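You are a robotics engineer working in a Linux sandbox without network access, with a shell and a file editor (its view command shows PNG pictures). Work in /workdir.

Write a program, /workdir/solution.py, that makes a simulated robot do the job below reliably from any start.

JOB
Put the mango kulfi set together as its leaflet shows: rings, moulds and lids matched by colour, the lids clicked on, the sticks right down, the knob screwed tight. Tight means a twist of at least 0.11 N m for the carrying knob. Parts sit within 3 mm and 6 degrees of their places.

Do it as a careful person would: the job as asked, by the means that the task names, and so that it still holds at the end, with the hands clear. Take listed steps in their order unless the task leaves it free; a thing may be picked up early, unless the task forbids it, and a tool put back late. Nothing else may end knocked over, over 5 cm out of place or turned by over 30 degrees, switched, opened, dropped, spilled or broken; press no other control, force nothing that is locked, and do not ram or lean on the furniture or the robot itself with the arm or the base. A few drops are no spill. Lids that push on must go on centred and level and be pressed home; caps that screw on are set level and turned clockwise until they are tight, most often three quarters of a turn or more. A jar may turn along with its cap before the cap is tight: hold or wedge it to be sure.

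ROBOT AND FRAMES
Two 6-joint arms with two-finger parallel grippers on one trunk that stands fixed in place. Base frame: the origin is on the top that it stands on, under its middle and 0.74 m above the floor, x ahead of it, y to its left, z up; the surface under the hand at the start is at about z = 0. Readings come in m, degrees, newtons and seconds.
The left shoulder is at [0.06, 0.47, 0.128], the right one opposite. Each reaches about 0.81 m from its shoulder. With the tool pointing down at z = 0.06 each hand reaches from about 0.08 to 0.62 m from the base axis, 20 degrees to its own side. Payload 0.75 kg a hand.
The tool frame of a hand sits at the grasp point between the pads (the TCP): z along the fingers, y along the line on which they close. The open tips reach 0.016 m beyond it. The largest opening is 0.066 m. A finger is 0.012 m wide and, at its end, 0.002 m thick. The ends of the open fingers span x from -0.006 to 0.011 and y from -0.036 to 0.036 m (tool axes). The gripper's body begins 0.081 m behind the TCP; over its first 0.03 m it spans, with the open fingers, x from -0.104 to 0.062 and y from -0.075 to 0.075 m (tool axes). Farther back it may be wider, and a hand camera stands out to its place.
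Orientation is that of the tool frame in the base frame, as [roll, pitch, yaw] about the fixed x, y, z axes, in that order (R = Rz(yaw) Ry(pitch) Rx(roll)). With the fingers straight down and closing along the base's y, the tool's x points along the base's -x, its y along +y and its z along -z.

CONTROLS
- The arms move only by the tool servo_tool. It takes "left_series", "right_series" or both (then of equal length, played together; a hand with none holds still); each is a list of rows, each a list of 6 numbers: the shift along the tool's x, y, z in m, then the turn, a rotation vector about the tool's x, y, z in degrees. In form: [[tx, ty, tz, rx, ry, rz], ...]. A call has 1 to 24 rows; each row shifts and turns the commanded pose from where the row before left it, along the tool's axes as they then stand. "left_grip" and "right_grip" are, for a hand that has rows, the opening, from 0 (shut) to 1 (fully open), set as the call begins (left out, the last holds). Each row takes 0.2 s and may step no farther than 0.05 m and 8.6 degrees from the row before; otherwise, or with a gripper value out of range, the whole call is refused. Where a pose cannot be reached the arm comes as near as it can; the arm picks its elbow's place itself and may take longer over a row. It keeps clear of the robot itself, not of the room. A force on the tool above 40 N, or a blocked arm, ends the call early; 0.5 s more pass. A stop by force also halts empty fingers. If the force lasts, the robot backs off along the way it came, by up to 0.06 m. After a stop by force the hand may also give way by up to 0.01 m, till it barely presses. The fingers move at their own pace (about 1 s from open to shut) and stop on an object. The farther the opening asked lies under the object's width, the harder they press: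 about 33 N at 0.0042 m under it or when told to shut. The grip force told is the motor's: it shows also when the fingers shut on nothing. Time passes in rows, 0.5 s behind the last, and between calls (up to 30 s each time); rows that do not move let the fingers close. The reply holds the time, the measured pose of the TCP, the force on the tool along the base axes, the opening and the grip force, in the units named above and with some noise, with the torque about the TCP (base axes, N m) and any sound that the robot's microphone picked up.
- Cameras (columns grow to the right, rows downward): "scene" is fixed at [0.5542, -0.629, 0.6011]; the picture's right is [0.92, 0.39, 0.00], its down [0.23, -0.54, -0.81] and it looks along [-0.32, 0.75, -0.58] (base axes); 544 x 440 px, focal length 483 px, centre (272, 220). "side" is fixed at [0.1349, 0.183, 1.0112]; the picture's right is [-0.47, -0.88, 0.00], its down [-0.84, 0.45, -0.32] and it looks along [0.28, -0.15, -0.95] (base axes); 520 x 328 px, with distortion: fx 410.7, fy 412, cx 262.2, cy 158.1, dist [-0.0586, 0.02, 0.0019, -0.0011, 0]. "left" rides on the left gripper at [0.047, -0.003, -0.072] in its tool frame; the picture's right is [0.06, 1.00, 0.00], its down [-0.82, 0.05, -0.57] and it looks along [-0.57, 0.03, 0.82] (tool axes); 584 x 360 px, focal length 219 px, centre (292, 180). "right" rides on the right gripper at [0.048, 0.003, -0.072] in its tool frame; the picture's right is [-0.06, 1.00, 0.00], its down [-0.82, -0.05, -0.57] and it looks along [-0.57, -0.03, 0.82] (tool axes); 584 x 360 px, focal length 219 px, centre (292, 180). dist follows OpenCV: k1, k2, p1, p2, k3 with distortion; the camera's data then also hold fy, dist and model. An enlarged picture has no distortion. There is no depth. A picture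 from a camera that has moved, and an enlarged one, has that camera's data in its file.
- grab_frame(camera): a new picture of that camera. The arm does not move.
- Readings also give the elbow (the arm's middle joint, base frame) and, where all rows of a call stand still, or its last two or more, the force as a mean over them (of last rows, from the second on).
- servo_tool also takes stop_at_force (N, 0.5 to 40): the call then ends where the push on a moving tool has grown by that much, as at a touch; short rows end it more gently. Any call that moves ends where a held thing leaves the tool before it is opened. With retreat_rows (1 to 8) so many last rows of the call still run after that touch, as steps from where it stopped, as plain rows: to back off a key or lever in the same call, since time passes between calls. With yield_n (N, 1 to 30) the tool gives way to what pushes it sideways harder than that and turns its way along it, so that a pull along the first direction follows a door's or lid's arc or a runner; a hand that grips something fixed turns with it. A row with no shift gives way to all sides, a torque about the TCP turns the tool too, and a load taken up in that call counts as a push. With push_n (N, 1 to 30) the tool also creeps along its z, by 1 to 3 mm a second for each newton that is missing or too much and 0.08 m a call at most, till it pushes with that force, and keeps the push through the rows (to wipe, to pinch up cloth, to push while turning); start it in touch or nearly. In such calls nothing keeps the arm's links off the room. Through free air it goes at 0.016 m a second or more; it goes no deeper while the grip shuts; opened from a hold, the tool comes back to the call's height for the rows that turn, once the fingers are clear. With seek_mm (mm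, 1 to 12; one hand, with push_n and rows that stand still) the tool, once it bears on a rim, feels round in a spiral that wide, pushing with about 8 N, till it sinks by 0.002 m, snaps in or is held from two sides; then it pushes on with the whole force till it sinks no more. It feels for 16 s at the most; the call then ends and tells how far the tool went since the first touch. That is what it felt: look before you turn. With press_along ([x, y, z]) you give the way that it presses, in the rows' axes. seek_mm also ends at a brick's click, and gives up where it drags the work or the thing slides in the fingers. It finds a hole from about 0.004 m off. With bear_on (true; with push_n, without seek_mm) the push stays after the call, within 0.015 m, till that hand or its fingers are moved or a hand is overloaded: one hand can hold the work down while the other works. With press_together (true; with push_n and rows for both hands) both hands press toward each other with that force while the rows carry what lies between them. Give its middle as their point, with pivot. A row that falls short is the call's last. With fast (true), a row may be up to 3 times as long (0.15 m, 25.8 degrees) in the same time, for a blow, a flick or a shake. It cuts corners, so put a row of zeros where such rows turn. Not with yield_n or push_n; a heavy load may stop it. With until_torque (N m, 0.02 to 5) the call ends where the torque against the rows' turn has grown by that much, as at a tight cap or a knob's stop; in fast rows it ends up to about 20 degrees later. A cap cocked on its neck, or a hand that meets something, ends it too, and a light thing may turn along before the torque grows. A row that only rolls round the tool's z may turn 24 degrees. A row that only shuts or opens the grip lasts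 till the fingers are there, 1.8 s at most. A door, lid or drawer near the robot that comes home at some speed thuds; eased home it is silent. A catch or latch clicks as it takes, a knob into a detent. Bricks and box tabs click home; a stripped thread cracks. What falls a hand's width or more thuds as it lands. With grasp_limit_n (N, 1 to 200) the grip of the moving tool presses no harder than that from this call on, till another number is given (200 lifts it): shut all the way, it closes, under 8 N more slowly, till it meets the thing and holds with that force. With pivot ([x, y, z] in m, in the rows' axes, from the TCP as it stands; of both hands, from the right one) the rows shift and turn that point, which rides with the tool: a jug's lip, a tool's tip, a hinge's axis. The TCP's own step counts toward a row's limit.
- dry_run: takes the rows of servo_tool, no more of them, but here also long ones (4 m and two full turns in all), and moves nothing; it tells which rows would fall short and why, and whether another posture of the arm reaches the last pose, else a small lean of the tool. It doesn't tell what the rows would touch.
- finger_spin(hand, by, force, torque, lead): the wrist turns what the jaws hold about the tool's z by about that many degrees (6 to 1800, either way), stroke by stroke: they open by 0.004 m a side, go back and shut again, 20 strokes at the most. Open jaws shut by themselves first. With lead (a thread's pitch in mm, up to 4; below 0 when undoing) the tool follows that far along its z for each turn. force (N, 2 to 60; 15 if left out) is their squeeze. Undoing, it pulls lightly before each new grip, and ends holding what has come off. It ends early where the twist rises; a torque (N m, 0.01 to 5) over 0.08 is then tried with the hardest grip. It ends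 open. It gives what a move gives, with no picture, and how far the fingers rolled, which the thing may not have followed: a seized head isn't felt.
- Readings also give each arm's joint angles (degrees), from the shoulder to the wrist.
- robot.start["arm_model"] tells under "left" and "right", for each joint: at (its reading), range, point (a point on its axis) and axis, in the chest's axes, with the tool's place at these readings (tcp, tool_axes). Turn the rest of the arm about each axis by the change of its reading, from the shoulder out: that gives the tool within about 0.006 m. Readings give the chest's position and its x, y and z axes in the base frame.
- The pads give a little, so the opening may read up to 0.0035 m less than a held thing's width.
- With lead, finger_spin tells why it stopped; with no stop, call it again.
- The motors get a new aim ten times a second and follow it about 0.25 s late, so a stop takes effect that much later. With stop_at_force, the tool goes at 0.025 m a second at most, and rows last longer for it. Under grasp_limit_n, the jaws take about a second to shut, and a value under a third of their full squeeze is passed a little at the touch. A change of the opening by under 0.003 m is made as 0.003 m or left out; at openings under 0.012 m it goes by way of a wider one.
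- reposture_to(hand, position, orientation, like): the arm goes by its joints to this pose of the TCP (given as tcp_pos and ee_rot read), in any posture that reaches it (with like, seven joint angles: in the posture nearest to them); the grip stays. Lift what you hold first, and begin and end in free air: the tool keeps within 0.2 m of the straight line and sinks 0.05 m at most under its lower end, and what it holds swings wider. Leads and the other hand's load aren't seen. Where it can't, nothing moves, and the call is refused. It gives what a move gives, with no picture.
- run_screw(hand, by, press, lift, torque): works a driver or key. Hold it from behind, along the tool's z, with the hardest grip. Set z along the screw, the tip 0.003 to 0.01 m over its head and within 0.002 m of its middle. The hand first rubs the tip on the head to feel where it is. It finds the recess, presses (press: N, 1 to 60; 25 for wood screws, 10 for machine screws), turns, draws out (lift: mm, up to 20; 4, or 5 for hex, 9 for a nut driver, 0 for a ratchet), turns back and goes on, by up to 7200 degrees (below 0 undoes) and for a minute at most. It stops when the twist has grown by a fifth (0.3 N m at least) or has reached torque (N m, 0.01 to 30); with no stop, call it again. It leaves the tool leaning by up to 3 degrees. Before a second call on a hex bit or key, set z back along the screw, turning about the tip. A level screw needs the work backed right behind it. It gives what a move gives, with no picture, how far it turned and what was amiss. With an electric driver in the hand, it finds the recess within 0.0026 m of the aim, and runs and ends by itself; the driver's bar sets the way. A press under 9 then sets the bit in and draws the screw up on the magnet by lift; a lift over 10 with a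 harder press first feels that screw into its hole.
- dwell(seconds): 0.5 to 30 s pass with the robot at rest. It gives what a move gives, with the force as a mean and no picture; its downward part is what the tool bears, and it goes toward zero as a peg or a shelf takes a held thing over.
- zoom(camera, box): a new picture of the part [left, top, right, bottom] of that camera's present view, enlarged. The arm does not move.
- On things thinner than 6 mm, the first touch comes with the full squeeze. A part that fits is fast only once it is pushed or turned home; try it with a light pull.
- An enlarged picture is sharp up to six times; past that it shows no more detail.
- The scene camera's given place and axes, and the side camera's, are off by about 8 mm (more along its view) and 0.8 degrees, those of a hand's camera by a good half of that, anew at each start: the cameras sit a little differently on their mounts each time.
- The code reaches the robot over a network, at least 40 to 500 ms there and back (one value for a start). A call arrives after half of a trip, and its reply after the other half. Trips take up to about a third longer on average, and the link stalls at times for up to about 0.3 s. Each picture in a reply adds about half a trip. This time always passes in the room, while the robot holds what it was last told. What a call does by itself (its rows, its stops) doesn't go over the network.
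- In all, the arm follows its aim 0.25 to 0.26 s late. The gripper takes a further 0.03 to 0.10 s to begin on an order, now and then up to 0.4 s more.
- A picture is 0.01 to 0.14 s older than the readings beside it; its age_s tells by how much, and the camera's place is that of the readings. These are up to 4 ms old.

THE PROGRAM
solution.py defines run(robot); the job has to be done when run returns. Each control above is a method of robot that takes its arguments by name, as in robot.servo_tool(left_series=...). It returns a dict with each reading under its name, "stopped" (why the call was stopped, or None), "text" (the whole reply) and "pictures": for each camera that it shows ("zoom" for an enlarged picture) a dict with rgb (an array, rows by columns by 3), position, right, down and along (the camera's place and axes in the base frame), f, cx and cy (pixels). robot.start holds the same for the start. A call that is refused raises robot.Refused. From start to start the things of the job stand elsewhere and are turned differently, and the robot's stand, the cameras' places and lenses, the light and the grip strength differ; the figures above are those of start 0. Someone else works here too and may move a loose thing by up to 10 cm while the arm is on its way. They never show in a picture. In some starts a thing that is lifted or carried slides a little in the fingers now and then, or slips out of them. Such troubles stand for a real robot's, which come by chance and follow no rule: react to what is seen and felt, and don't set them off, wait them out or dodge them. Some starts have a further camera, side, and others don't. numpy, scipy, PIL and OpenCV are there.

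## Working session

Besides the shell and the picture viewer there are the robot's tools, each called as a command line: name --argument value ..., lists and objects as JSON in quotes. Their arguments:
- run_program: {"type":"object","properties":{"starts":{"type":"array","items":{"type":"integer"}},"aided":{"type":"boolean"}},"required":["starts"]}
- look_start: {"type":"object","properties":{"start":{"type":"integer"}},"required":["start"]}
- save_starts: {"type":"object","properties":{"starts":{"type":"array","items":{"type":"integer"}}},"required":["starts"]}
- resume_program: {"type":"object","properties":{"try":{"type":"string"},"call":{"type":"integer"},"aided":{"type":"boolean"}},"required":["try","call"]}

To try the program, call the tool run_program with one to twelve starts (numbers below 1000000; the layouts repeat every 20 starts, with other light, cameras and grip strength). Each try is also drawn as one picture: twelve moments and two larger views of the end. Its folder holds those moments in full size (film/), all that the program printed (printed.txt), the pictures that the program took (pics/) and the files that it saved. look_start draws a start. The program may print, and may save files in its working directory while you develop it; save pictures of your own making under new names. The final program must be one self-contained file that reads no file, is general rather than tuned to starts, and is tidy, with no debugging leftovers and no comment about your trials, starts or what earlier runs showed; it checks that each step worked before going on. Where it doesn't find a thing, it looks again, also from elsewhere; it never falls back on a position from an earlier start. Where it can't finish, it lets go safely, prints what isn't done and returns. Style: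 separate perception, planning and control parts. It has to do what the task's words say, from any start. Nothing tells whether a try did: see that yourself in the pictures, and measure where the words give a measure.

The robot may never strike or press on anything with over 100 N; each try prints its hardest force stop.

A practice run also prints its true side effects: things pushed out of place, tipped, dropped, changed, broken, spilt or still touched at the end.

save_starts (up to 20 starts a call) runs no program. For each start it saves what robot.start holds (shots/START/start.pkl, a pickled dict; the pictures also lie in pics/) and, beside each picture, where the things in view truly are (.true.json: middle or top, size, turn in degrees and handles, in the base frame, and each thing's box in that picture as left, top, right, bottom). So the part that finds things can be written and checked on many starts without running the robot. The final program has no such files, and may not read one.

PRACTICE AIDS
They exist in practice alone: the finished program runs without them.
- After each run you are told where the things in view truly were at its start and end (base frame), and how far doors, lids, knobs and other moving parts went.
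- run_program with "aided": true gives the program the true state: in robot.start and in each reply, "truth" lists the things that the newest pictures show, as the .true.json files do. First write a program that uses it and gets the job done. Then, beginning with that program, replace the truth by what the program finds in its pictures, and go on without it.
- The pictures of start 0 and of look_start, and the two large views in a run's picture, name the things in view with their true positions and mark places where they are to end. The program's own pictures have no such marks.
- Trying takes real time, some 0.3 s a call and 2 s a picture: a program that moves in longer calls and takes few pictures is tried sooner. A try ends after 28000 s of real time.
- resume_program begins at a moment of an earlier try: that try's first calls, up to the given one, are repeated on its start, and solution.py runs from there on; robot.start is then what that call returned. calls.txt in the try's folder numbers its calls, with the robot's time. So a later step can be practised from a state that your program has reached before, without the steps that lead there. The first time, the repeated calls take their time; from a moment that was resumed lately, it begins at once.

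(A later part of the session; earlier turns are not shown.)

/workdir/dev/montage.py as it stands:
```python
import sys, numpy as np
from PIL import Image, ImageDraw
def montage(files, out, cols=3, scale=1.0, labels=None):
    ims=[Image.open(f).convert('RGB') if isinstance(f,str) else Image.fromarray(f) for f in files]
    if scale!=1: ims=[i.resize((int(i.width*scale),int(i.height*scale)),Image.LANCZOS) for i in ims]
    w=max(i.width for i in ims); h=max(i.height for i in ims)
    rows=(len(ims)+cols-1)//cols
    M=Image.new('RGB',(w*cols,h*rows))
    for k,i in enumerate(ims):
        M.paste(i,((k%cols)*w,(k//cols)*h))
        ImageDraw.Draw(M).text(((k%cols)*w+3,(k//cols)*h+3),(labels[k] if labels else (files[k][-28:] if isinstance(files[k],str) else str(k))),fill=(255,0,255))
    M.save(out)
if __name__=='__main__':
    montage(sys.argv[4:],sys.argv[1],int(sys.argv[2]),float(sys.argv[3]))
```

```bash
cd /workdir && cat src/40_world.py src/45_sight.py
```

```text
# ======================================================================================
# Perception: the joint estimate of the arms' errors and the parts' poses
# ======================================================================================

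ARM_DOUBT = {"mount": spread(3, 0.5), "joints": np.array([1, 1, 1, 3, 3, 3]) * DEG,
             "slop": spread(0.3, 0.1), "eye": spread(7, 0.5)}
ON_TABLE = spread((20, 20, 0), 0)
LEAST_SCORE = {"stand": 0.9, "mould": 0.6, "lid": 0.6, "stick": 0.42, "knob": 0.5}
SUPPORTED = 0.5  # the least share of a part's visible edges that a picture has to confirm


class Belief:
    """A Gaussian over named groups of six small displacements."""

    def __init__(self):
        self.slots, self.mean, self.cov = {}, np.zeros(0), np.zeros((0, 0))

    def __getitem__(self, key):
        return self.mean[self.slots[key]]

    def copy(self):
        twin = Belief()
        twin.slots, twin.mean, twin.cov = dict(self.slots), self.mean.copy(), self.cov.copy()
        return twin

    def reset(self, key, doubt, value=0.0):
        if key not in self.slots:
            self.slots[key] = slice(len(self.mean), len(self.mean) + 6)
            self.mean, self.cov = np.pad(self.mean, (0, 6)), np.pad(self.cov, (0, 6))
        slot = self.slots[key]
        self.mean[slot] = value
        self.cov[slot] = self.cov[:, slot] = 0
        self.cov[slot, slot] = np.diag(doubt ** 2)

    def blur(self, key, doubt):
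        self.cov[self.slots[key], self.slots[key]] += np.diag(doubt ** 2)


class Match:
    """Points of a part (or, with no part, of the fingers) and the edges at which a picture shows them."""

    def __init__(self, thing, picture, frame, rows, reach):
        pixels, self.normals = picture.trace(frame, rows)
        offsets, contrast = picture.find_edges(pixels, self.normals, reach)
        self.thing, self.picture, self.points = thing, picture, rows[:, :3]
        self.pixels = pixels + offsets[:, None] * self.normals
        self.weights = ramp(contrast, 3, 20) * np.where(rows[:, 9] > 0, 1.0, 0.6)
        self.support = np.mean((abs(offsets) < 1 + picture.focal / 600) & (contrast > 5))

    def misfit(self, frame):
        return ((self.picture.project(carry(frame, self.points)) - self.pixels) * self.normals).sum(axis=1)


class World:
    """Where the hands and the parts truly are. Frames come with their twists per unknown."""

    def __init__(self, start):
        self.belief, self.things = Belief(), []
        self.chains = {hand: Chain(start, hand) for hand in HANDS}
        self.joints, self.eyes = {}, {}
        for hand in HANDS:
            shot = start["pictures"][hand]
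            axes = Rotation.from_matrix(np.column_stack([shot["right"], shot["down"], shot["along"]])).as_matrix()
            self.eyes[hand] = inverse(read_pose(start, hand)) @ pose(shot["position"], axes)
            for name, doubt in ARM_DOUBT.items():
                self.belief.reset((hand, name), doubt)

    # ---- frames

    def _nudged(self, frame, twists, key, about=(0, 0, 0)):
        frame, value = frame @ pose(about), self.belief[key]
        axes, frame = frame[:3, :3], frame @ pose(value[:3], rotation(value[3:]))
        twist = np.block([[axes, np.cross(frame[:3, 3], axes.T).T], [np.zeros((3, 3)), axes]])
        return frame @ pose(-np.array(about)), {**twists, key: twist}

    def _mount(self, hand):
        return self._nudged(np.eye(4), {}, (hand, "mount"), self.chains[hand].shoulder)

    def _frame(self, owner):
        if owner is None:
            return np.eye(4), {}
        if isinstance(owner, Thing):
            frame, twists = self._frame(owner.parent)
            return self._nudged(frame @ owner.seat, twists, owner, owner.pivot * UP)
        mount, twists = self._mount(owner)
        tool, points, axes = self.chains[owner].screws(self.joints[owner] + self.belief[owner, "joints"])
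        points, axes = carry(mount, points), axes @ mount[:3, :3].T
        twists[owner, "joints"] = np.vstack([np.cross(points, axes).T, axes.T])
        return self._nudged(mount @ tool, twists, (owner, "slop"))

    def _camera(self, hand):
        frame, twists = self._nudged(*self._frame(hand), (hand, "eye"))
        return frame @ self.eyes[hand], twists

    def pose_of(self, owner):
        """The true pose of a hand's tool or of a part."""
        return self._frame(owner)[0]

    def camera(self, hand):
        return self._camera(hand)[0]

    def joints_for(self, hand, goal, near):
        """The joint readings at which a hand's tool truly has a pose."""
        slop, offsets = self.belief[hand, "slop"], self.belief[hand, "joints"]
        nominal = inverse(self._mount(hand)[0]) @ goal @ inverse(pose(slop[:3], rotation(slop[3:])))
        return self.chains[hand].solve(nominal, near + offsets) - offsets

    def put(self, thing, parent, frame, doubt, pivot=0.0):
        """Note that a part is at about a pose, and what it moves with from now on."""
        thing.seat, thing.parent, thing.pivot = inverse(self.pose_of(parent)) @ frame, parent, pivot
        self.belief.reset(thing, doubt)
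        if thing not in self.things:
            self.things.append(thing)

    def loosen(self, thing, doubt, pivot=0.0):
        self.put(thing, thing.parent, self.pose_of(thing), doubt, pivot)

    def shift(self, thing, frame):
        """Free a part that stands on the table, and start it from another pose."""
        offset = inverse(thing.seat) @ frame
        self.belief.reset(thing, doubt_on_table(thing), np.r_[offset[:3, 3], rotvec(offset[:3, :3])])

    def forget(self, thing):
        if thing in self.things:
            self.things.remove(thing)

    # ---- fitting to pictures

    def begin(self, pictures):
        """Make ready to read the pictures that a hand has just taken."""
        hand = pictures[0].hand
        self.belief.reset((hand, "slop"), ARM_DOUBT["slop"])
        for name in ("mount", "joints"):
            self.belief.blur((hand, name), 0.02 * ARM_DOUBT[name])
        for picture in pictures:
            picture.mask_fingers(inverse(self.camera(hand)) @ self.pose_of(hand))

    def visible_edges(self, picture):
        """For each part in view: the frame from it to the camera, and the rows of its visible edges."""
        to_camera = inverse(self.camera(picture.hand))
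        frames = {thing: to_camera @ self.pose_of(thing) for thing in self.things}
        owners, rows = [], []
        for thing, frame in frames.items():
            eye = inverse(frame)[:3, 3]
            for solid in (solid for solid in thing.solids if solid.colour):
                found = solid.edges(eye, max(0.8 * MM, 4 * np.linalg.norm(solid.middle - eye) / picture.focal))
                points = carry(frame, found[:, :3])
                rows.append(found[(points[:, 2] > 0.03) & (sample(picture.clear, picture.project(points)) > 0.5)])
                owners += [self.things.index(thing)] * len(rows[-1])
        if not owners:
            return {}
        owners, rows = np.array(owners), np.concatenate(rows)
        points = rows[:, :3] + 0.3 * MM * rows[:, 6:9]
        for index, frame in enumerate(frames.values()):
            points[owners == index] = carry(frame, points[owners == index])
        shown = np.ones(len(rows), bool)
        for thing, frame in frames.items():
            back = inverse(frame)
            for solid in thing.solids:
                shown &= ~solid.hides(back[:3, 3], carry(back, points))
        return {thing: (frame, rows[shown & (owners == index)]) for index, (thing, frame) in enumerate(frames.items())
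                if np.sum(shown & (owners == index)) >= 12}

    def _matches(self, pictures, reach, things, fingers):
        matches = []
        for picture in pictures:
            seen = {thing: edges for thing, edges in self.visible_edges(picture).items() if thing in things}
            if fingers:
                seen[None] = (inverse(self.camera(picture.hand)) @ self.pose_of(picture.hand),
                              finger_edges(picture.opening))
            scale = (picture.focal / pictures[0].focal) ** 0.7
            matches += [Match(thing, picture, frame, rows, round(reach * scale)) for thing, (frame, rows) in seen.items()]
        return matches

    def _solve(self, matches, prior, tolerances):
        """Robust Gauss-Newton steps, one per tolerance (pixels), from the present mean."""
        belief, known = self.belief, np.linalg.inv(prior.cov)
        for tolerance in tolerances:
            normal, pull = known.copy(), known @ (prior.mean - belief.mean)
            for match in matches:
                camera, moves = self._camera(match.picture.hand)
                frame, twists = self._frame(match.thing or match.picture.hand)
                misfit = match.misfit(inverse(camera) @ frame)
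                points = carry(frame, match.points)
                x, y, depth = carry(inverse(camera), points).T
                slant = -(match.normals[:, 0] * x + match.normals[:, 1] * y) / depth
                slope = (np.column_stack([match.normals, slant]) * (match.picture.focal / depth)[:, None]) \
                    @ camera[:3, :3].T
                motion = np.zeros((6, len(belief.mean)))
                for sign, group in ((1, twists), (-1, moves)):
                    for key, twist in group.items():
                        motion[:, belief.slots[key]] += sign * twist
                wrench = np.hstack([slope, np.cross(points, slope)])
                weights = match.weights / (1 + (misfit / tolerance) ** 2) / max(1.0, tolerance)
                normal += motion.T @ (wrench.T @ (wrench * weights[:, None])) @ motion
                pull -= motion.T @ (wrench.T @ (weights * misfit))
            belief.mean = belief.mean + np.linalg.solve(normal, pull)
        cov = np.linalg.inv(normal)
        belief.cov = (cov + cov.T) / 2

    def track(self, pictures, things=None, fingers=False, reaches=(5, 3, 2, 2)):
        """Fit the estimate to the edges in pictures of one hand; returns the matches that hold."""
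        prior, things = self.belief.copy(), self.things if things is None else things
        for reach in reaches:
            self._solve(self._matches(pictures, reach, things, fingers), prior, [reach / 4] * 3)
        matches = [match for match in self._matches(pictures, 2, things, fingers) if match.support > SUPPORTED]
        self._solve(matches, prior, [0.5] * 2)
        return matches

    def fuse(self, matches, prior):
        """Refit settled matches under an earlier belief; parts that then disagree have been moved."""
        fitted = self.belief.mean.copy()
        parts = [match.thing for match in matches if match.thing and match.thing.parent is None]
        while True:
            self.belief.mean = fitted.copy()
            self._solve(matches, prior, [50, 10, 3, 1, 0.5, 0.5])
            change = self.belief.mean - prior.mean
            misfits = {match.thing: np.median(abs(match.misfit(
                inverse(self.camera(match.picture.hand)) @ self.pose_of(match.thing))))
                for match in matches if match.thing in parts}
            if not parts or (max(misfits.values()) < 0.8 and change @ np.linalg.solve(prior.cov, change) < 150):
                return
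            moved = max(parts, key=misfits.get)
            parts = [thing for thing in parts if thing is not moved]
            prior.reset(moved, doubt_on_table(moved), fitted[prior.slots[moved]])

    # ---- detection

    def find_fingers(self, picture):
        """Find how the camera sits on its hand, by the open fingertips."""
        hand, rows = picture.hand, finger_edges(picture.opening)
        frame = inverse(self.eyes[hand])
        _, normals = picture.trace(frame, rows)
        steps = np.arange(-16, 16.1, 1.0) * MM
        shifts = np.stack(np.meshgrid(steps, steps, steps), axis=-1).reshape(-1, 3)
        edge, colour = picture.likeness(picture.project(carry(frame, rows[:, :3] - shifts[:, None])),
                                        normals, 1.0, "black")
        best = shifts[(edge + colour).mean(axis=1).argmax()]
        self.belief.reset((hand, "eye"), ARM_DOUBT["eye"], np.r_[best, 0, 0, 0])
        return bool(self.track([picture], things=[], fingers=True))

    def score_map(self, picture, solids, frame, xs, ys):
        """How well a picture shows some solids at a frame that is shifted to each place of a grid."""
        camera = self.camera(picture.hand)
        scores, tile = np.zeros((len(xs), len(ys))), max(1, int(30 * MM / (xs[1] - xs[0])))
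        for i in range(0, len(xs), tile):
            for j in range(0, len(ys), tile):
                places = np.stack(np.meshgrid(xs[i:i + tile], ys[j:j + tile], [0], indexing="ij"), axis=-1)[:, :, 0]
                middle = places.mean(axis=(0, 1))
                to_camera = inverse(camera) @ pose(middle) @ frame
                eye, centre = inverse(to_camera)[:3, 3], carry(to_camera, solids[0].middle)
                if centre[2] < 0.04 or abs(picture.project(centre) - picture.centre).max() > 1.6 * picture.focal:
                    continue
                total = seen = count = 0
                for solid in (solid for solid in solids if solid.colour):
                    rows = solid.edges(eye, max(4 * MM, 4 * np.linalg.norm(centre) / picture.focal))
                    for other in solids:
                        rows = rows[~other.hides(eye, rows[:, :3] + 0.3 * MM * rows[:, 6:9])]
                    pixels = picture.project(carry(to_camera, rows[:, :3])
                                             + ((places - middle) @ camera[:3, :3])[:, :, None])
                    edge, colour = picture.likeness(pixels, picture.trace(to_camera, rows)[1], rows[:, 9], solid.colour)
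                    clear = sample(picture.clear, pixels)
                    total = total + np.stack([(edge * clear).sum(axis=-1), (colour * clear).sum(axis=-1)])
                    seen, count = seen + clear.sum(axis=-1), count + len(rows)
                means = np.maximum(total / np.maximum(seen, 0.75 * count + 1), 0)
                scores[i:i + tile, j:j + tile] = np.sqrt(means[0] * means[1])
        return scores

    def grid(self, picture, centre, radius):
        step = 1.3 * np.linalg.norm(self.camera(picture.hand)[:3, 3] - centre) / picture.focal
        offsets = np.arange(-radius, radius + step, step)
        return centre[0] + offsets, centre[1] + offsets

    def find_upright(self, picture, thing, centre, radius, count=1):
        """The best places, with their scores, where a part stands on a tray near a centre."""
        xs, ys = self.grid(picture, centre, radius)
        scores = self.score_map(picture, thing.solids, pose(TRAY_FLOOR * UP), xs, ys)
        found = []
        for _ in range(count):
            i, j = np.unravel_index(scores.argmax(), scores.shape)
            if scores[i, j] > LEAST_SCORE[thing.kind]:
                found.append((pose((xs[i], ys[j], TRAY_FLOOR)), scores[i, j]))
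            scores[np.hypot(xs[:, None] - xs[i], ys - ys[j]) < 25 * MM] = 0
        return found

    def find_stand(self, picture, stand, centre, radius):
        """The stand's pose near a centre, from its coloured rings and what they hold, or None."""
        xs, ys = self.grid(picture, centre, radius + RING_CIRCLE)
        step, maps = xs[1] - xs[0], {}
        to_stand = inverse(self.pose_of(stand)) if stand in self.things else None
        for colour in RING_COLOURS:
            solids = [Solid("ring", colour)] + [
                Solid(thing.kind, colour, (to_stand @ self.pose_of(thing))[2, 3] * UP) for thing in self.things
                if thing.colour == colour and isinstance(thing.parent, Thing)]
            maps[colour] = self.score_map(picture, solids, np.eye(4), xs, ys)
        slack = int(5 * MM / step) + 1
        widened = {colour: ndimage.maximum_filter(scores, 2 * slack + 1) for colour, scores in maps.items()}
        best = (0, None, None)
        for yaw in np.arange(0, 360, 4) * DEG:
            total = sum(ndimage.shift(widened[colour], -(rotation(yaw * UP) @ ring_place(colour))[:2] / step, order=0)
                        for colour in RING_COLOURS)
            if total.max() > best[0]:
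                best = (total.max(), yaw, np.unravel_index(total.argmax(), total.shape))
        if best[0] < LEAST_SCORE["stand"]:
            return None
        model, seen, weights = [], [], []
        for colour in RING_COLOURS:
            place = np.array([xs[best[2][0]], ys[best[2][1]], 0]) + rotation(best[1] * UP) @ ring_place(colour)
            scores = maps[colour] * (np.maximum(abs(xs[:, None] - place[0]), abs(ys - place[1])) < (slack + 1) * step)
            i, j = np.unravel_index(scores.argmax(), scores.shape)
            model.append(complex(*ring_place(colour)[:2]))
            seen.append(complex(xs[i], ys[j]))
            weights.append(scores[i, j] ** 4)
        model, seen, weights = np.array(model), np.array(seen), np.array(weights) / np.sum(weights)
        yaw = np.angle(weights @ ((seen - weights @ seen) * np.conj(model - weights @ model)))
        middle = weights @ (seen - model * np.exp(1j * yaw))
        return pose((middle.real, middle.imag, 0), rotation(yaw * UP))


def doubt_on_table(thing):
    return spread((20, 20, 0), (0, 0, 10)) if thing.kind == "stand" else ON_TABLE


def read_pose(reply, hand):
    return pose(reply[f"{hand}_tcp_pos"], Rotation.from_euler("xyz", reply[f"{hand}_ee_rot"], degrees=True).as_matrix())



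# ======================================================================================
# Perception: reading a view
# ======================================================================================

NEARBY = 40 * MM  # how far off a part may seem while an arm's errors are not yet known
CERTAIN = 0.72  # the share of its visible edges that has to confirm a new find
ASTRAY = 130 * MM  # how far someone may have moved a part


class Sight:
    """Keeps the world up to date from the pictures of the hands."""

    def __init__(self, world):
        self.world = world

    def _place(self, picture, thing, radius, found):
        """Where a picture shows a part: near its last place or, if it has none, anywhere below the hand."""
        world = self.world
        if thing in world.things:
            centre = world.pose_of(thing)[:3, 3]
        else:
            centre, radius = world.pose_of(picture.hand)[:3, 3] * [1, 1, 0], 0.2
        if thing.kind == "stand":
            return world.find_stand(picture, thing, centre, radius)
        taken = {other: world.pose_of(other) for other in world.things if other is not thing and other.parent is None}
        places = [frame for frame, _ in world.find_upright(picture, thing, centre, radius, 5)
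                  if all(np.linalg.norm(frame[:2, 3] - spot[:2, 3]) > max(other.radius, 20 * MM)
                         for other, spot in {**taken, **found}.items())]
        if thing.kind == "stick":
            places.sort(key=lambda frame: np.linalg.norm(frame[:3, 3] - centre))
        return places[0] if places else None

    def search(self, picture, things, radius=NEARBY):
        """Look for standing parts afresh; returns those that the picture confirms."""
        world, found = self.world, {}
        world.begin([picture])
        for thing in things:
            frame = self._place(picture, thing, radius, found)
            if frame is not None:
                found[thing] = frame
        fresh = [thing for thing in found if thing not in world.things]
        for thing in fresh:
            world.put(thing, None, found[thing], doubt_on_table(thing))
        prior = world.belief.copy()
        for thing, frame in found.items():
            world.shift(thing, frame)
        matches = world.track([picture], list(found), fingers=picture.opening > 0.06, reaches=(6, 5, 3, 2, 2))
        matches = [match for match in matches if match.support > CERTAIN or match.thing is None]
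        seen = {match.thing for match in matches} - {None}
        for thing in found.keys() - seen:
            world.belief.mean[prior.slots[thing]] = prior[thing]
            if thing in fresh:
                world.forget(thing)
        world.fuse(matches, prior)
        return seen

    def follow(self, picture, reaches=(5, 3, 2, 2)):
        """Refit all parts from where they are thought to be; returns those that the picture confirms."""
        world = self.world
        world.begin([picture])
        matches = world.track([picture], fingers=picture.opening > 0.06, reaches=reaches)
        seen = {match.thing for match in matches} - {None}
        gone = [thing for thing, (_, rows) in world.visible_edges(picture).items()
                if thing not in seen and thing.parent is None and len(rows) > 40]
        return seen | self.search(picture, gone, ASTRAY) if gone else seen
```

```bash
cd /workdir && cat src/50_plan.py src/60_control.py
```

```text
# ======================================================================================
# Planning
# ======================================================================================

REACH = 0.965  # the share of an arm's span that is used
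PAD = np.array([2.5, 0, 10]) * MM  # the point between the fingertips at which parts are held
GRIP_HEIGHT = {"stand": 88 * MM, "mould": 77 * MM, "lid": 9.5 * MM, "stick": 108 * MM, "knob": 80 * MM}
GRIP_WIDTH = {"stand": 7.5 * MM, "mould": 37 * MM, "lid": 44.5 * MM, "stick": 6 * MM, "knob": 31.4 * MM}
GRIP_TILT = {"stand": 20 * DEG, "mould": 12 * DEG, "lid": 18 * DEG, "stick": 22 * DEG, "knob": 0.0}

# Viewpoints over the left half of the table: x, y, z, heading and tilt. The right hand mirrors them.
VIEWS = [(0.29, 0.12, 0.20, -20, 10), (0.27, 0.28, 0.21, 0, 0), (0.33, 0.32, 0.20, 0, 20), (0.36, 0.30, 0.20, -45, 10),
         (0.17, 0.10, 0.20, -45, 5), (0.35, 0.20, 0.20, 35, 15), (0.38, 0.40, 0.20, 0, 10), (0.20, 0.36, 0.21, -20, 0),
         (0.36, 0.06, 0.20, -40, 20)]
PARK = (0.27, 0.36, 0.25, -20, 0)


def tool_axes(heading, tilt):
    """Fingers down, leaning by `tilt` towards `heading`, and closing across it."""
    return rotation(heading * UP) @ rotation([0, -tilt, 0]) @ np.diag([-1.0, 1.0, -1.0])


def heading_of(tool):
    return bearing(tool[:3, 1]) - np.pi / 2


def view_pose(hand, view):
    x, y, z, heading, tilt = view
    side = 1 if hand == "left" else -1
    return pose((x, side * y, z), tool_axes(side * heading * DEG, tilt * DEG))


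def line(start, end, step=30 * MM):
    """Poses from one to another, eased in and out."""
    way = gap(end, start)
    count = int(1.5 * max(np.linalg.norm(way[:3]) / step, np.linalg.norm(way[3:]) / (6 * DEG))) + 2
    return [between(start, end, share * share * (3 - 2 * share)) for share in np.arange(1, count + 1) / count]


def gripper_points(opening):
    """Points all over the fingers and the underside of the gripper's body, in the tool frame."""
    tips, knees = np.array(FINGER_HULLS[0][:3]), np.array(FINGER_HULLS[0][3:])
    finger = np.vstack([tip + share * (knees - tip) for tip in tips for share in (0, 0.3, 0.6, 1)] + FINGER_HULLS[1:])
    body = np.stack(np.meshgrid(np.linspace(-104, 62, 12), np.linspace(-75, 75, 11), [-81]), axis=-1).reshape(-1, 3)
    return np.vstack([finger_points(finger, opening, 1), finger_points(finger, opening, -1), body * MM,
                      [(47 * MM, 0, -62 * MM)]])


class Planner:
    """Chooses tool poses and paths that the arms can reach and that keep clear of the parts."""

    def __init__(self, world):
        self.world = world

    def outward(self, hand, point):
        return bearing(point - self.world.chains[hand].shoulder)

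    def reaches(self, hand, tool):
        chain = self.world.chains[hand]
        return np.linalg.norm(carry(tool, -chain.hand_length * UP) - chain.shoulder) < REACH * chain.span

    def leaned(self, hand, tool):
        """A pose, leaned away from the shoulder as far as it takes to reach it."""
        lean = rotation(polar(0.5 * DEG, self.outward(hand, tool[:3, 3]) - np.pi / 2))
        for _ in range(100):
            if self.reaches(hand, tool):
                return tool
            tool = pose(tool[:3, 3], lean @ tool[:3, :3])
        raise Trouble(f"the {hand} hand cannot reach {tool[:3, 3].round(2)}")

    def clearance(self, points, ignoring=()):
        """The least distance from some points to the parts that no hand holds."""
        least = 1.0
        for thing in self.world.things:
            if thing not in ignoring and thing.parent not in HANDS:
                offsets = points - self.world.pose_of(thing)[:3, 3]
                least = min(least, np.maximum(np.hypot(offsets[:, 0], offsets[:, 1]) - thing.radius,
                                              offsets[:, 2] - thing.height).min())
        return least

    def outline(self, hand, opening):
        """Points all over a gripper and what it holds, in the tool frame."""
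        points = [gripper_points(opening)]
        for thing in self.world.things:
            if thing.parent == hand:
                shell = [polar(radius, angle) + height * UP for radius, height in thing.body[0].profile
                         for angle in np.arange(8) * np.pi / 4]
                points.append(carry(inverse(self.world.pose_of(hand)) @ self.world.pose_of(thing), shell))
        return np.vstack(points)

    def route(self, hand, goal, opening):
        """Poses that lead up, across at a clear height and down to a goal."""
        start, outline = self.world.pose_of(hand), self.outline(hand, opening)
        for height in max(start[2, 3], goal[2, 3]) + np.arange(20) * 10 * MM:
            first, last = (raised(tool, height - tool[2, 3]) for tool in (start, goal))
            across = line(first, last, 15 * MM)
            if self.clearance(np.vstack([carry(tool, outline) for tool in across])) > 15 * MM:
                break
        legs = [(start, first), (first, last), (last, goal)]
        poses = [tool for leg in legs if np.linalg.norm(gap(*leg)) > 1 * MM for tool in line(*leg)]
        return [self.leaned(hand, tool) for tool in poses or [goal]]

    def _best(self, hand, options, opening, rise, ignoring):
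        """Of tool poses with their costs, the best that can be reached at that height and `rise` above."""
        points = gripper_points(opening)
        rated = [(cost + max(0.0, 15 - self.clearance(carry(tool, points), ignoring) / MM), tool)
                 for cost, tool in options if self.reaches(hand, tool) and self.reaches(hand, raised(tool, rise))]
        if not rated:
            raise Trouble(f"the {hand} hand has no way to reach {options[0][1][:3, 3].round(2)}")
        return min(rated, key=lambda option: option[0])[1]

    def grasp(self, hand, thing, opening, rise):
        """The tool pose at which to take a standing part."""
        point = carry(self.world.pose_of(thing), GRIP_HEIGHT[thing.kind] * UP)
        pad = PAD * [0, 1, 1] if thing.kind == "knob" else PAD
        options = [(abs(turn) / 20 + more / 2,
                    pose(point, tool_axes(self.outward(hand, point) + turn * DEG, GRIP_TILT[thing.kind] + more * DEG))
                    @ pose(-pad))
                   for turn in range(-75, 76, 15) for more in (0, 5, 10, 15, 20)]
        return self._best(hand, options, opening, rise, [thing])

    def holding(self, hand, thing, seat, heading):
        """The tool pose, at about a heading, that holds a part at a seat."""
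        held = inverse(self.world.pose_of(hand)) @ self.world.pose_of(thing)
        axes = tool_axes(heading, GRIP_TILT[thing.kind])
        axes = swing(axes @ held[:3, 2], seat[:3, 2]) @ axes
        return pose(seat[:3, 3] - axes @ held[:3, 3], axes)

    def table_map(self, views):
        """A grid near the robot, and how far each of its cells is from anything but bare table or the stand."""
        cells = np.stack(np.meshgrid(np.arange(0, 0.6, 2 * MM), np.arange(-0.3, 0.3, 2 * MM), [0], indexing="ij"),
                         axis=-1)[:, :, 0]
        bare = np.zeros(cells.shape[:2], np.float32)
        for picture, camera in views:
            pixels = picture.project(carry(inverse(camera), cells))
            bare = np.maximum(bare, sample(picture.colours["wood"] * picture.clear, pixels))
        stand = next(thing for thing in self.world.things if thing.kind == "stand")
        under = np.linalg.norm(cells - self.world.pose_of(stand)[:3, 3], axis=-1) < STAND_RADIUS + 4 * MM
        blocked = ndimage.binary_opening(~under & (bare < 0.4), iterations=2)
        return cells, ndimage.distance_transform_edt(~blocked) * 2 * MM

    def slide_path(self, views, start):
        """Places along which to slide the stand to bare table where both hands can work over it."""
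        cells, room = self.table_map(views)
        lack = np.maximum(STAND_RADIUS + 15 * MM - room, 0)
        stretch = np.max([np.linalg.norm((cells - chain.shoulder)[..., :2], axis=-1)
                          for chain in self.world.chains.values()], axis=0)
        cost = 5 * lack + np.maximum(stretch - 0.49, 0) + 2 * np.maximum(0.18 - cells[..., 0], 0)
        spot = cells[np.unravel_index(cost.argmin(), cost.shape)]
        path = []
        for share in np.arange(1, 8) / 8:
            place = start + share * (spot - start)
            row = abs(cells[:, 0, 0] - place[0]).argmin()
            path.append(cells[row, (5 * lack[row] + abs(cells[row, :, 1] - place[1])).argmin()])
        return path + [spot]


# ======================================================================================
# Control
# ======================================================================================

PLAY = np.array([0.08, 0.63, 0.38, 0.0, 0.1, 0.0]) * DEG  # how far a moving joint trails its command
STIFFNESS = np.array([125.0, 430.0, 350.0, 60.0, 120.0, 60.0])  # N m per radian
FULL_OPENING = 66 * MM


class Stopped(Trouble):
    """The robot ended a move early."""


class Arm:
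    """Moves one hand to true poses, making up for the lag of its soft joints."""

    def __init__(self, robot, world, hand):
        self.robot, self.world, self.hand, self.chain = robot, world, hand, world.chains[hand]
        self._read(robot.start)
        self.aim = read_pose(robot.start, hand)  # the commanded pose
        self.sag = np.zeros(6)  # the middle of the band within which each joint trails
        self.way = np.zeros(6)  # the direction in which each joint last moved

    def _read(self, reply):
        self.reply = reply
        angles = np.array(reply[f"{self.hand}_joint angles"])[Chain.JOINTS] * DEG
        self.world.joints[self.hand] = self.chain.solve(read_pose(reply, self.hand), angles)

    @property
    def joints(self):
        return self.world.joints[self.hand]

    @property
    def tool(self):
        return self.world.pose_of(self.hand)

    @property
    def opening(self):
        return self.reply[f"{self.hand}_opening"]

    @property
    def force(self):
        return np.array(self.reply.get(f"{self.hand}_mean force", self.reply[f"{self.hand}_contact_force"]))

    @property
    def sound(self):
        return " ".join(row for row in self.reply["text"].splitlines() if row.startswith("heard"))

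    def picture(self):
        shot = self.robot.grab_frame(camera=self.hand)["pictures"][self.hand]
        return Picture(shot, self.hand, self.joints, self.opening)

    def _servo(self, rows, **options):
        self._read(self.robot.servo_tool(**{f"{self.hand}_series": rows}, **options))
        if self.reply["stopped"]:
            self.aim, self.way = read_pose(self.reply, self.hand), np.zeros(6)
            raise Stopped(self.reply["stopped"])

    def _command(self, targets, least_rows=1, rest=0, **options):
        """Lead the commanded pose through some joint targets."""
        rows = []
        for target in targets:
            start, end = self.aim, self.chain.forward(target)
            way = gap(end, start)
            count = max(least_rows, int(max(np.linalg.norm(way[:3]) / 0.048, np.linalg.norm(way[3:]) / (8.3 * DEG))) + 1)
            for share in np.arange(1, count + 1) / count:
                ahead = between(start, end, share)
                step, self.aim = inverse(self.aim) @ ahead, ahead
                rows.append([*step[:3, 3].tolist(), *(rotvec(step[:3, :3]) / DEG).tolist()])
        rows += [[0.0] * 6] * rest
        for first in range(0, len(rows), 24):
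            self._servo(rows[first:first + 24], **options)

    def follow(self, poses, learn=0.5, **options):
        """Move along true tool poses, and learn a share of the sag that the end of the move shows."""
        targets, resting = [], self.joints
        for goal in poses:
            wanted = self.world.joints_for(self.hand, goal, resting)
            moves = abs(wanted - resting) > 0.08 * DEG
            self.way, resting = np.where(moves, np.sign(wanted - resting), self.way), np.where(moves, wanted, resting)
            targets.append(resting + self.sag + self.way * PLAY)
        self._command(targets, 2 if len(poses) == 1 else 1, **options)
        self.sag = self.sag + learn * (resting - self.joints)

    def miss(self, goal, point=PAD):
        """By how much a point that rides with the tool misses where a tool pose would have it."""
        return carry(goal, point) - carry(self.tool, point)

    def settle(self, goal, point=PAD, sideways=1 * MM, upright=2 * MM):
        """Nudge the hand till a point that rides with the tool is where a pose would have it."""
        for attempt in range(8):
            miss = self.miss(goal, point) / (1 + 0.1 * attempt)
            if np.hypot(*miss[:2]) < sideways and abs(miss[2]) < upright:
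                return
            self.follow([goal], learn=0.3)

    def press(self, newtons):
        """Bring the push on what the hand touches towards a force straight down."""
        lead = self.chain.jacobian(self.joints)[:3].T @ (self.force - newtons * UP) / STIFFNESS
        self._command([self.chain.solve(self.aim, self.joints) + lead], least_rows=4, rest=3)

    def relax(self):
        """Stay in place and stop pushing."""
        self.way = np.zeros(6)
        self._command([self.joints + self.sag], least_rows=3)

    def drag(self, poses):
        """Move along true tool poses against a steady resistance, and stop pulling at the end."""
        sag = self.sag
        for start, end in zip([self.tool] + poses, poses):
            self.follow(line(start, end, 10 * MM))
        self.sag = sag
        self.relax()

    def grip(self, opening, squeeze=200):
        self._servo([[0.0] * 6], grasp_limit_n=squeeze, **{f"{self.hand}_grip": min(1.0, opening / FULL_OPENING)})
```

```bash
cd /workdir && cat src/70_job.py dev/harness.py dev/lib.py solution.py o.sh; ls runs; ls runs/013_start0 | head -30
```

```text
# ======================================================================================
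# The job
# ======================================================================================

HOVER = 20 * MM
SEAT_HEIGHT = {"mould": 14 * MM, "lid": 70 * MM, "stick": 2 * MM, "knob": 80 * MM}  # on the stand or on the mould
DEPTH = {"mould": 66 * MM, "lid": 12 * MM, "stick": 88 * MM, "knob": 14 * MM}  # how far a part goes into its place
HELD = spread((2, 1, 2), (2, 4, 0))
WORKER = {"stand": "left", "mould": "left", "lid": "right", "stick": "right", "knob": "left"}


class Job:
    def __init__(self, robot):
        self.world = World(robot.start)
        self.sight, self.planner = Sight(self.world), Planner(self.world)
        self.arms = {hand: Arm(robot, self.world, hand) for hand in HANDS}
        self.stand, self.knob = Thing("stand", "steel", "stand"), Thing("knob", "black")
        self.moulds = {colour: Thing("mould", colour) for colour in RING_COLOURS}
        self.lids = {colour: Thing("lid", colour) for colour in RING_COLOURS}
        self.sticks = [Thing("stick", "bamboo") for _ in RING_COLOURS]
        self.busy, self.views = None, []
        for hand, arm in self.arms.items():
            self.world.find_fingers(Picture(robot.start["pictures"][hand], hand, arm.joints, arm.opening))

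    def use(self, hand):
        """The arm for the next moves; the other one gets out of its way."""
        if self.busy != hand:
            other = self.arms[HANDS[1 - HANDS.index(hand)]]
            self.travel(other, view_pose(other.hand, PARK))
            self.busy = hand
        return self.arms[hand]

    def travel(self, arm, goal):
        arm.follow(self.planner.route(arm.hand, goal, arm.opening))

    def survey(self, hand):
        parts = [thing for thing in (self.stand, *self.moulds.values(), self.knob, *self.lids.values(), *self.sticks)
                 if WORKER[thing.kind] == hand or thing is self.stand]
        arm = self.use(hand)
        for count, view in enumerate(VIEWS):
            if count >= 5 and all(thing in self.world.things for thing in parts):
                return
            self.travel(arm, view_pose(hand, view))
            picture = arm.picture()
            self.sight.search(picture, parts)
            self.views.append((picture, self.world.camera(hand)))

    def find(self, arm, thing):
        """Look for a part that is not where it was, from the viewpoints that are nearest to that place first."""
        last = self.world.pose_of(thing)[:3, 3] if thing in self.world.things else arm.tool[:3, 3]
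        for view in sorted((view_pose(arm.hand, view) for view in VIEWS), key=lambda v: np.linalg.norm(v[:2, 3] - last[:2])):
            self.travel(arm, view)
            if self.sight.search(arm.picture(), [thing], ASTRAY):
                return
        raise Trouble(f"the {thing.name} is nowhere to be seen")

    def take(self, thing, squeeze):
        arm, world = self.use(WORKER[thing.kind]), self.world
        opening = GRIP_WIDTH[thing.kind] + 15 * MM
        rise = thing.height - GRIP_HEIGHT[thing.kind] + HOVER
        arm.grip(FULL_OPENING)
        for _ in range(4):
            before = world.pose_of(thing)
            self.travel(arm, raised(self.planner.grasp(arm.hand, thing, opening, rise), rise))
            world.belief.blur(thing, doubt_on_table(thing) / 10)
            if thing not in self.sight.follow(arm.picture()):
                self.find(arm, thing)
            elif np.linalg.norm(gap(before, world.pose_of(thing))[:3]) < 8 * MM:
                break
        grasp = self.planner.grasp(arm.hand, thing, opening, rise)
        print("clearance", self.planner.clearance(carry(grasp, gripper_points(opening)), [thing]), heading_of(grasp) / DEG, 180 - tilt_of(grasp) / DEG)
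        arm.grip(opening)
        arm.follow(line(arm.tool, raised(grasp, rise - 8 * MM)))
        arm.follow(line(arm.tool, grasp, 6 * MM), stop_at_force=15)
        arm.settle(grasp, sideways=1.5 * MM, upright=1.5 * MM)
        arm.grip(0, squeeze)
        print(thing.name, "held", arm.opening, arm.reply[f"{arm.hand}_grasp_force"], arm.miss(grasp) / MM, arm.force)
        return arm

    def slide_stand(self):
        world = self.world
        path = self.planner.slide_path(self.views, world.pose_of(self.stand)[:3, 3])
        self.views = []
        arm = self.take(self.stand, 200)
        frame, start = world.pose_of(self.stand), arm.tool
        arm.drag([pose(place - frame[:3, 3]) @ start for place in path])
        world.put(self.stand, None, pose((arm.tool - start)[:3, 3] * [1, 1, 0]) @ frame, doubt_on_table(self.stand))
        arm.grip(FULL_OPENING)
        self.travel(arm, raised(arm.tool, 70 * MM))
        self.sight.search(arm.picture(), [self.stand])
        print(path[-1], world.pose_of(self.stand)[:3, 3])

    def fit(self, thing, parent, offset, squeeze):
        world, planner = self.world, self.planner
        arm = self.take(thing, squeeze)
        frame = world.pose_of(thing)
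        world.put(thing, arm.hand, pose(frame[:3, 3], rotation(heading_of(arm.tool) * UP)), HELD, GRIP_HEIGHT[thing.kind])
        thing.on_tray = False
        arm.follow(line(arm.tool, raised(arm.tool, 40 * MM), 10 * MM))
        print("lifted", arm.opening, arm.force)

        def goal(height):
            seat = world.pose_of(parent) @ pose(offset)
            seat = pose(seat[:3, 3] + height * UP)
            return planner.holding(arm.hand, thing, seat, planner.outward(arm.hand, seat[:3, 3]))

        depth = DEPTH[thing.kind]
        self.travel(arm, goal(depth + 12 * MM))
        world.belief.blur(self.stand, spread((1, 1, 0), (0, 0, 1)))
        seen = self.sight.follow(arm.picture())
        print("held", world.belief[thing][:3] / MM, world.belief[thing][3:] / DEG, thing in seen)
        tip = (inverse(arm.tool) @ world.pose_of(thing))[:3, 3]
        arm.follow(line(arm.tool, goal(depth + 3 * MM), 4 * MM))
        arm.settle(goal(depth + 3 * MM), tip)
        arm.follow(line(arm.tool, goal(0), 6 * MM), learn=0, stop_at_force=20)
        print("down", arm.miss(goal(0), tip) / MM, arm.force)
        if thing.kind == "lid":
            for newtons in (12, 20, 26, 30, 33, 33):
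                arm.press(newtons)
                print("pressed", newtons, arm.miss(goal(0), tip) / MM, arm.force)
                if "snap" in arm.sound:
                    break
        if thing.kind == "stick":
            for newtons in (8, 12):
                arm.press(newtons)
                print("pressed", newtons, arm.miss(goal(0), tip) / MM, arm.force)
        if thing.kind == "knob":
            return
        arm.relax()
        arm.grip(GRIP_WIDTH[thing.kind] + 14 * MM)
        world.put(thing, parent, world.pose_of(parent) @ pose(offset), spread((1.5, 1.5, 3), (2, 2, 0)), thing.height / 2)
        arm.follow(line(arm.tool, raised(arm.tool, 45 * MM), 12 * MM))
        arm.grip(FULL_OPENING)
        seen = self.sight.follow(arm.picture())
        print("seated", world.belief[thing][:3] / MM, world.belief[thing][3:] / DEG, thing in seen)

    def far_first(self, hand):
        stand, shoulder = self.world.pose_of(self.stand), self.world.chains[hand].shoulder
        return sorted(RING_COLOURS, key=lambda colour: -np.linalg.norm(carry(stand, ring_place(colour)) - shoulder))

    def steps(self):
        steps = [lambda: self.survey("left"), lambda: self.survey("right"), self.slide_stand]
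        for k in range(5):
            steps.append(lambda k=k: self.fit(self.moulds[self.far_first("left")[k]], self.stand,
                                              ring_place(self.far_first("left")[k]) + SEAT_HEIGHT["mould"] * UP, 18))
        for k in range(5):
            steps.append(lambda k=k: self.fit(self.lids[self.far_first("right")[k]], self.moulds[self.far_first("right")[k]],
                                              SEAT_HEIGHT["lid"] * UP, 200))
        for k in range(5):
            steps.append(lambda k=k: self.fit(max((s for s in self.sticks if s.on_tray), key=lambda s: self.world.pose_of(s)[1, 3]),
                                              self.moulds[self.far_first("right")[k]], SEAT_HEIGHT["stick"] * UP, 200))
        steps.append(lambda: self.fit(self.knob, self.stand, SEAT_HEIGHT["knob"] * UP, 200))
        return steps


def run(robot):
    job = Job(robot)
    for step in job.steps():
        step()
"dev: runs src with logging, overlays and checkpoints. env from /workdir/dev/conf.py"
import glob,sys,pickle,json,time,os,traceback
from lib import *
import lib
class Spy:
    def __init__(s,robot,n=0): s.r=robot; s.start=robot.start; s.n=n; s.Refused=robot.Refused; s.log=[]
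    def __getattr__(s,name):
        if name.startswith('__'): raise AttributeError(name)
        f=getattr(s.r,name)
        def call(**k):
            r=f(**k); s.n+=1
            s.log.append((s.n,name,k,{a:b for a,b in r.items() if a!='pictures'}))
            extra=[l for l in r['text'].split('\n') if not l.startswith(('clock','left_','right_','chest','left joints','right joints','stops so far'))]
            if name!='grab_frame' and extra: print(f'   [{s.n}]',' | '.join(extra))
            return r
        return call
def fmt(x): return np.array2string(np.asarray(x,float),precision=1,suppress_small=True,floatmode='fixed')
def instrument(spy):
    os.makedirs('ov',exist_ok=True)
    def wrap(name):
        f=getattr(lib.Sight,name)
        def g(self,picture,*a,**k):
            t=time.time(); out=f(self,picture,*a,**k); w=self.world
            cv2.imwrite(f'ov/{spy.n:03d}_{name}.jpg',overlay(w,picture,2)[...,::-1])
            if isinstance(out,(set,dict)): print(f'   [{spy.n}] {name} {picture.hand} {time.time()-t:.1f}s:',','.join(sorted(t.name[:2]+t.kind[:3] for t in out)))
            return out
        setattr(lib.Sight,name,g)
    for name in ('search','follow'): wrap(name)
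    f=lib.Arm.settle
    def settle(self,goal,point=PAD,*a,**k):
        n=spy.n; m=self.miss(goal,point); f(self,goal,point,*a,**k); print(f'   [{spy.n}] settle {spy.n-n}x',fmt(m/MM),'->',fmt(self.miss(goal,point)/MM))
    lib.Arm.settle=settle
def save(job,spy,k):
    for a in job.arms.values(): a.robot=None; a.reply={x:y for x,y in a.reply.items() if x!='pictures'}
    pickle.dump((job,k),open(f'ck_{spy.n:03d}.pkl','wb'))
    for a in job.arms.values(): a.robot=spy
def run(robot,resume=None,last=99,after=None):
    np.set_printoptions(precision=4,suppress=True,linewidth=170)
    k0=0; spy=Spy(robot); old=sys.stdout; sys.stdout=open('out.txt','w',buffering=1)
    instrument(spy)
    if resume:
        job,k0=pickle.load(open('/workdir/runs/'+resume,'rb')); spy.n=int(resume[-7:-4])
        for a in job.arms.values(): a.robot=spy
    else: job=Job(spy)
    try:
        for k,step in enumerate(job.steps()):
            if k<k0 or k>last: continue
            t=time.time(); step(); print(f'== step {k} done at call {spy.n}, {time.time()-t:.0f}s'); save(job,spy,k+1)
        if after: after(job,spy)
    except Exception: traceback.print_exc(file=sys.stdout)
    pickle.dump(spy.log,open('log.pkl','wb'))
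    sys.stdout=old
"dev: loads the src parts into one namespace"
import glob,sys,pickle,json,time
sys.path.insert(0,'/workdir/dev')
for _f in sorted(glob.glob('/workdir/src/[0-9]*.py')): exec(compile(open(_f).read(),_f,'exec'))
from montage import montage
np.set_printoptions(precision=3,suppress=True,linewidth=170)
def overlay(world,pic,sc=1,rgb=None):
    im=np.clip(pic.image,0,255).astype(np.uint8); im[pic.clear<.5]=im[pic.clear<.5]//2+np.array([0,0,60],np.uint8)
    im=cv2.resize(im,None,fx=sc,fy=sc,interpolation=cv2.INTER_CUBIC)
    for t,(fr,rows) in world.visible_edges(pic).items():
        uv=np.round((pic.trace(fr,rows)[0]+.5)*sc-.5).astype(int)
        for (a,b),k in zip(uv,rows[:,9]): im[b:b+1+(sc>1),a:a+1+(sc>1)]=(255,0,255) if k else (0,255,255)
    return im
def truth(s):
    T={}
    for c in ['scene','left','right','side']:
        for t in json.load(open(f'/workdir/shots/{s}/pics/000_{c}.true.json'))['things']: T[(t['name'],tuple(t['centre']))]=t
    return list(T.values())
import sys
def run(robot):
    sys.stdout=open('out.txt','w',buffering=1)
    def show(t,r): print(t,r['left_joint angles'][6],r['left_ft_torque'][2],[l for l in r['text'].split('\n') if l.startswith('heard')],r['stopped'],end=' | ')
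    def roll(d,**k): show(d,robot.servo_tool(left_series=[[0,0,0,0,0,d]]+[[0]*6],**k))
    for k in range(9): roll(10)
    print(); robot.servo_tool(left_series=[[0]*6],left_grip=.8); roll(-24);roll(-24);roll(-24);roll(-24); robot.servo_tool(left_series=[[0]*6],left_grip=0); print()
    for k in range(20): roll(2 if k<6 else 10)
    sys.stdout=sys.__stdout__
#!/bin/bash
# last run's log
d=$(ls -d /workdir/runs/* | tail -${1:-1} | head -1); echo $d; cat $d/out.txt
002_start0
003_start0
004_start0
005_start0
006_start0
007_start0
008_start0
009_start0
010_start0
011_start1
012_start0
013_start0
014_start0
015_start0
016_start0
calls.txt
ck_233.pkl
ck_256.pkl
ck_278.pkl
ck_303.pkl
ck_325.pkl
ck_347.pkl
ck_368.pkl
ck_393.pkl
ck_414.pkl
ck_432.pkl
film
film.png
log.pkl
out.txt
ov
pics
printed.txt
solution.py
```

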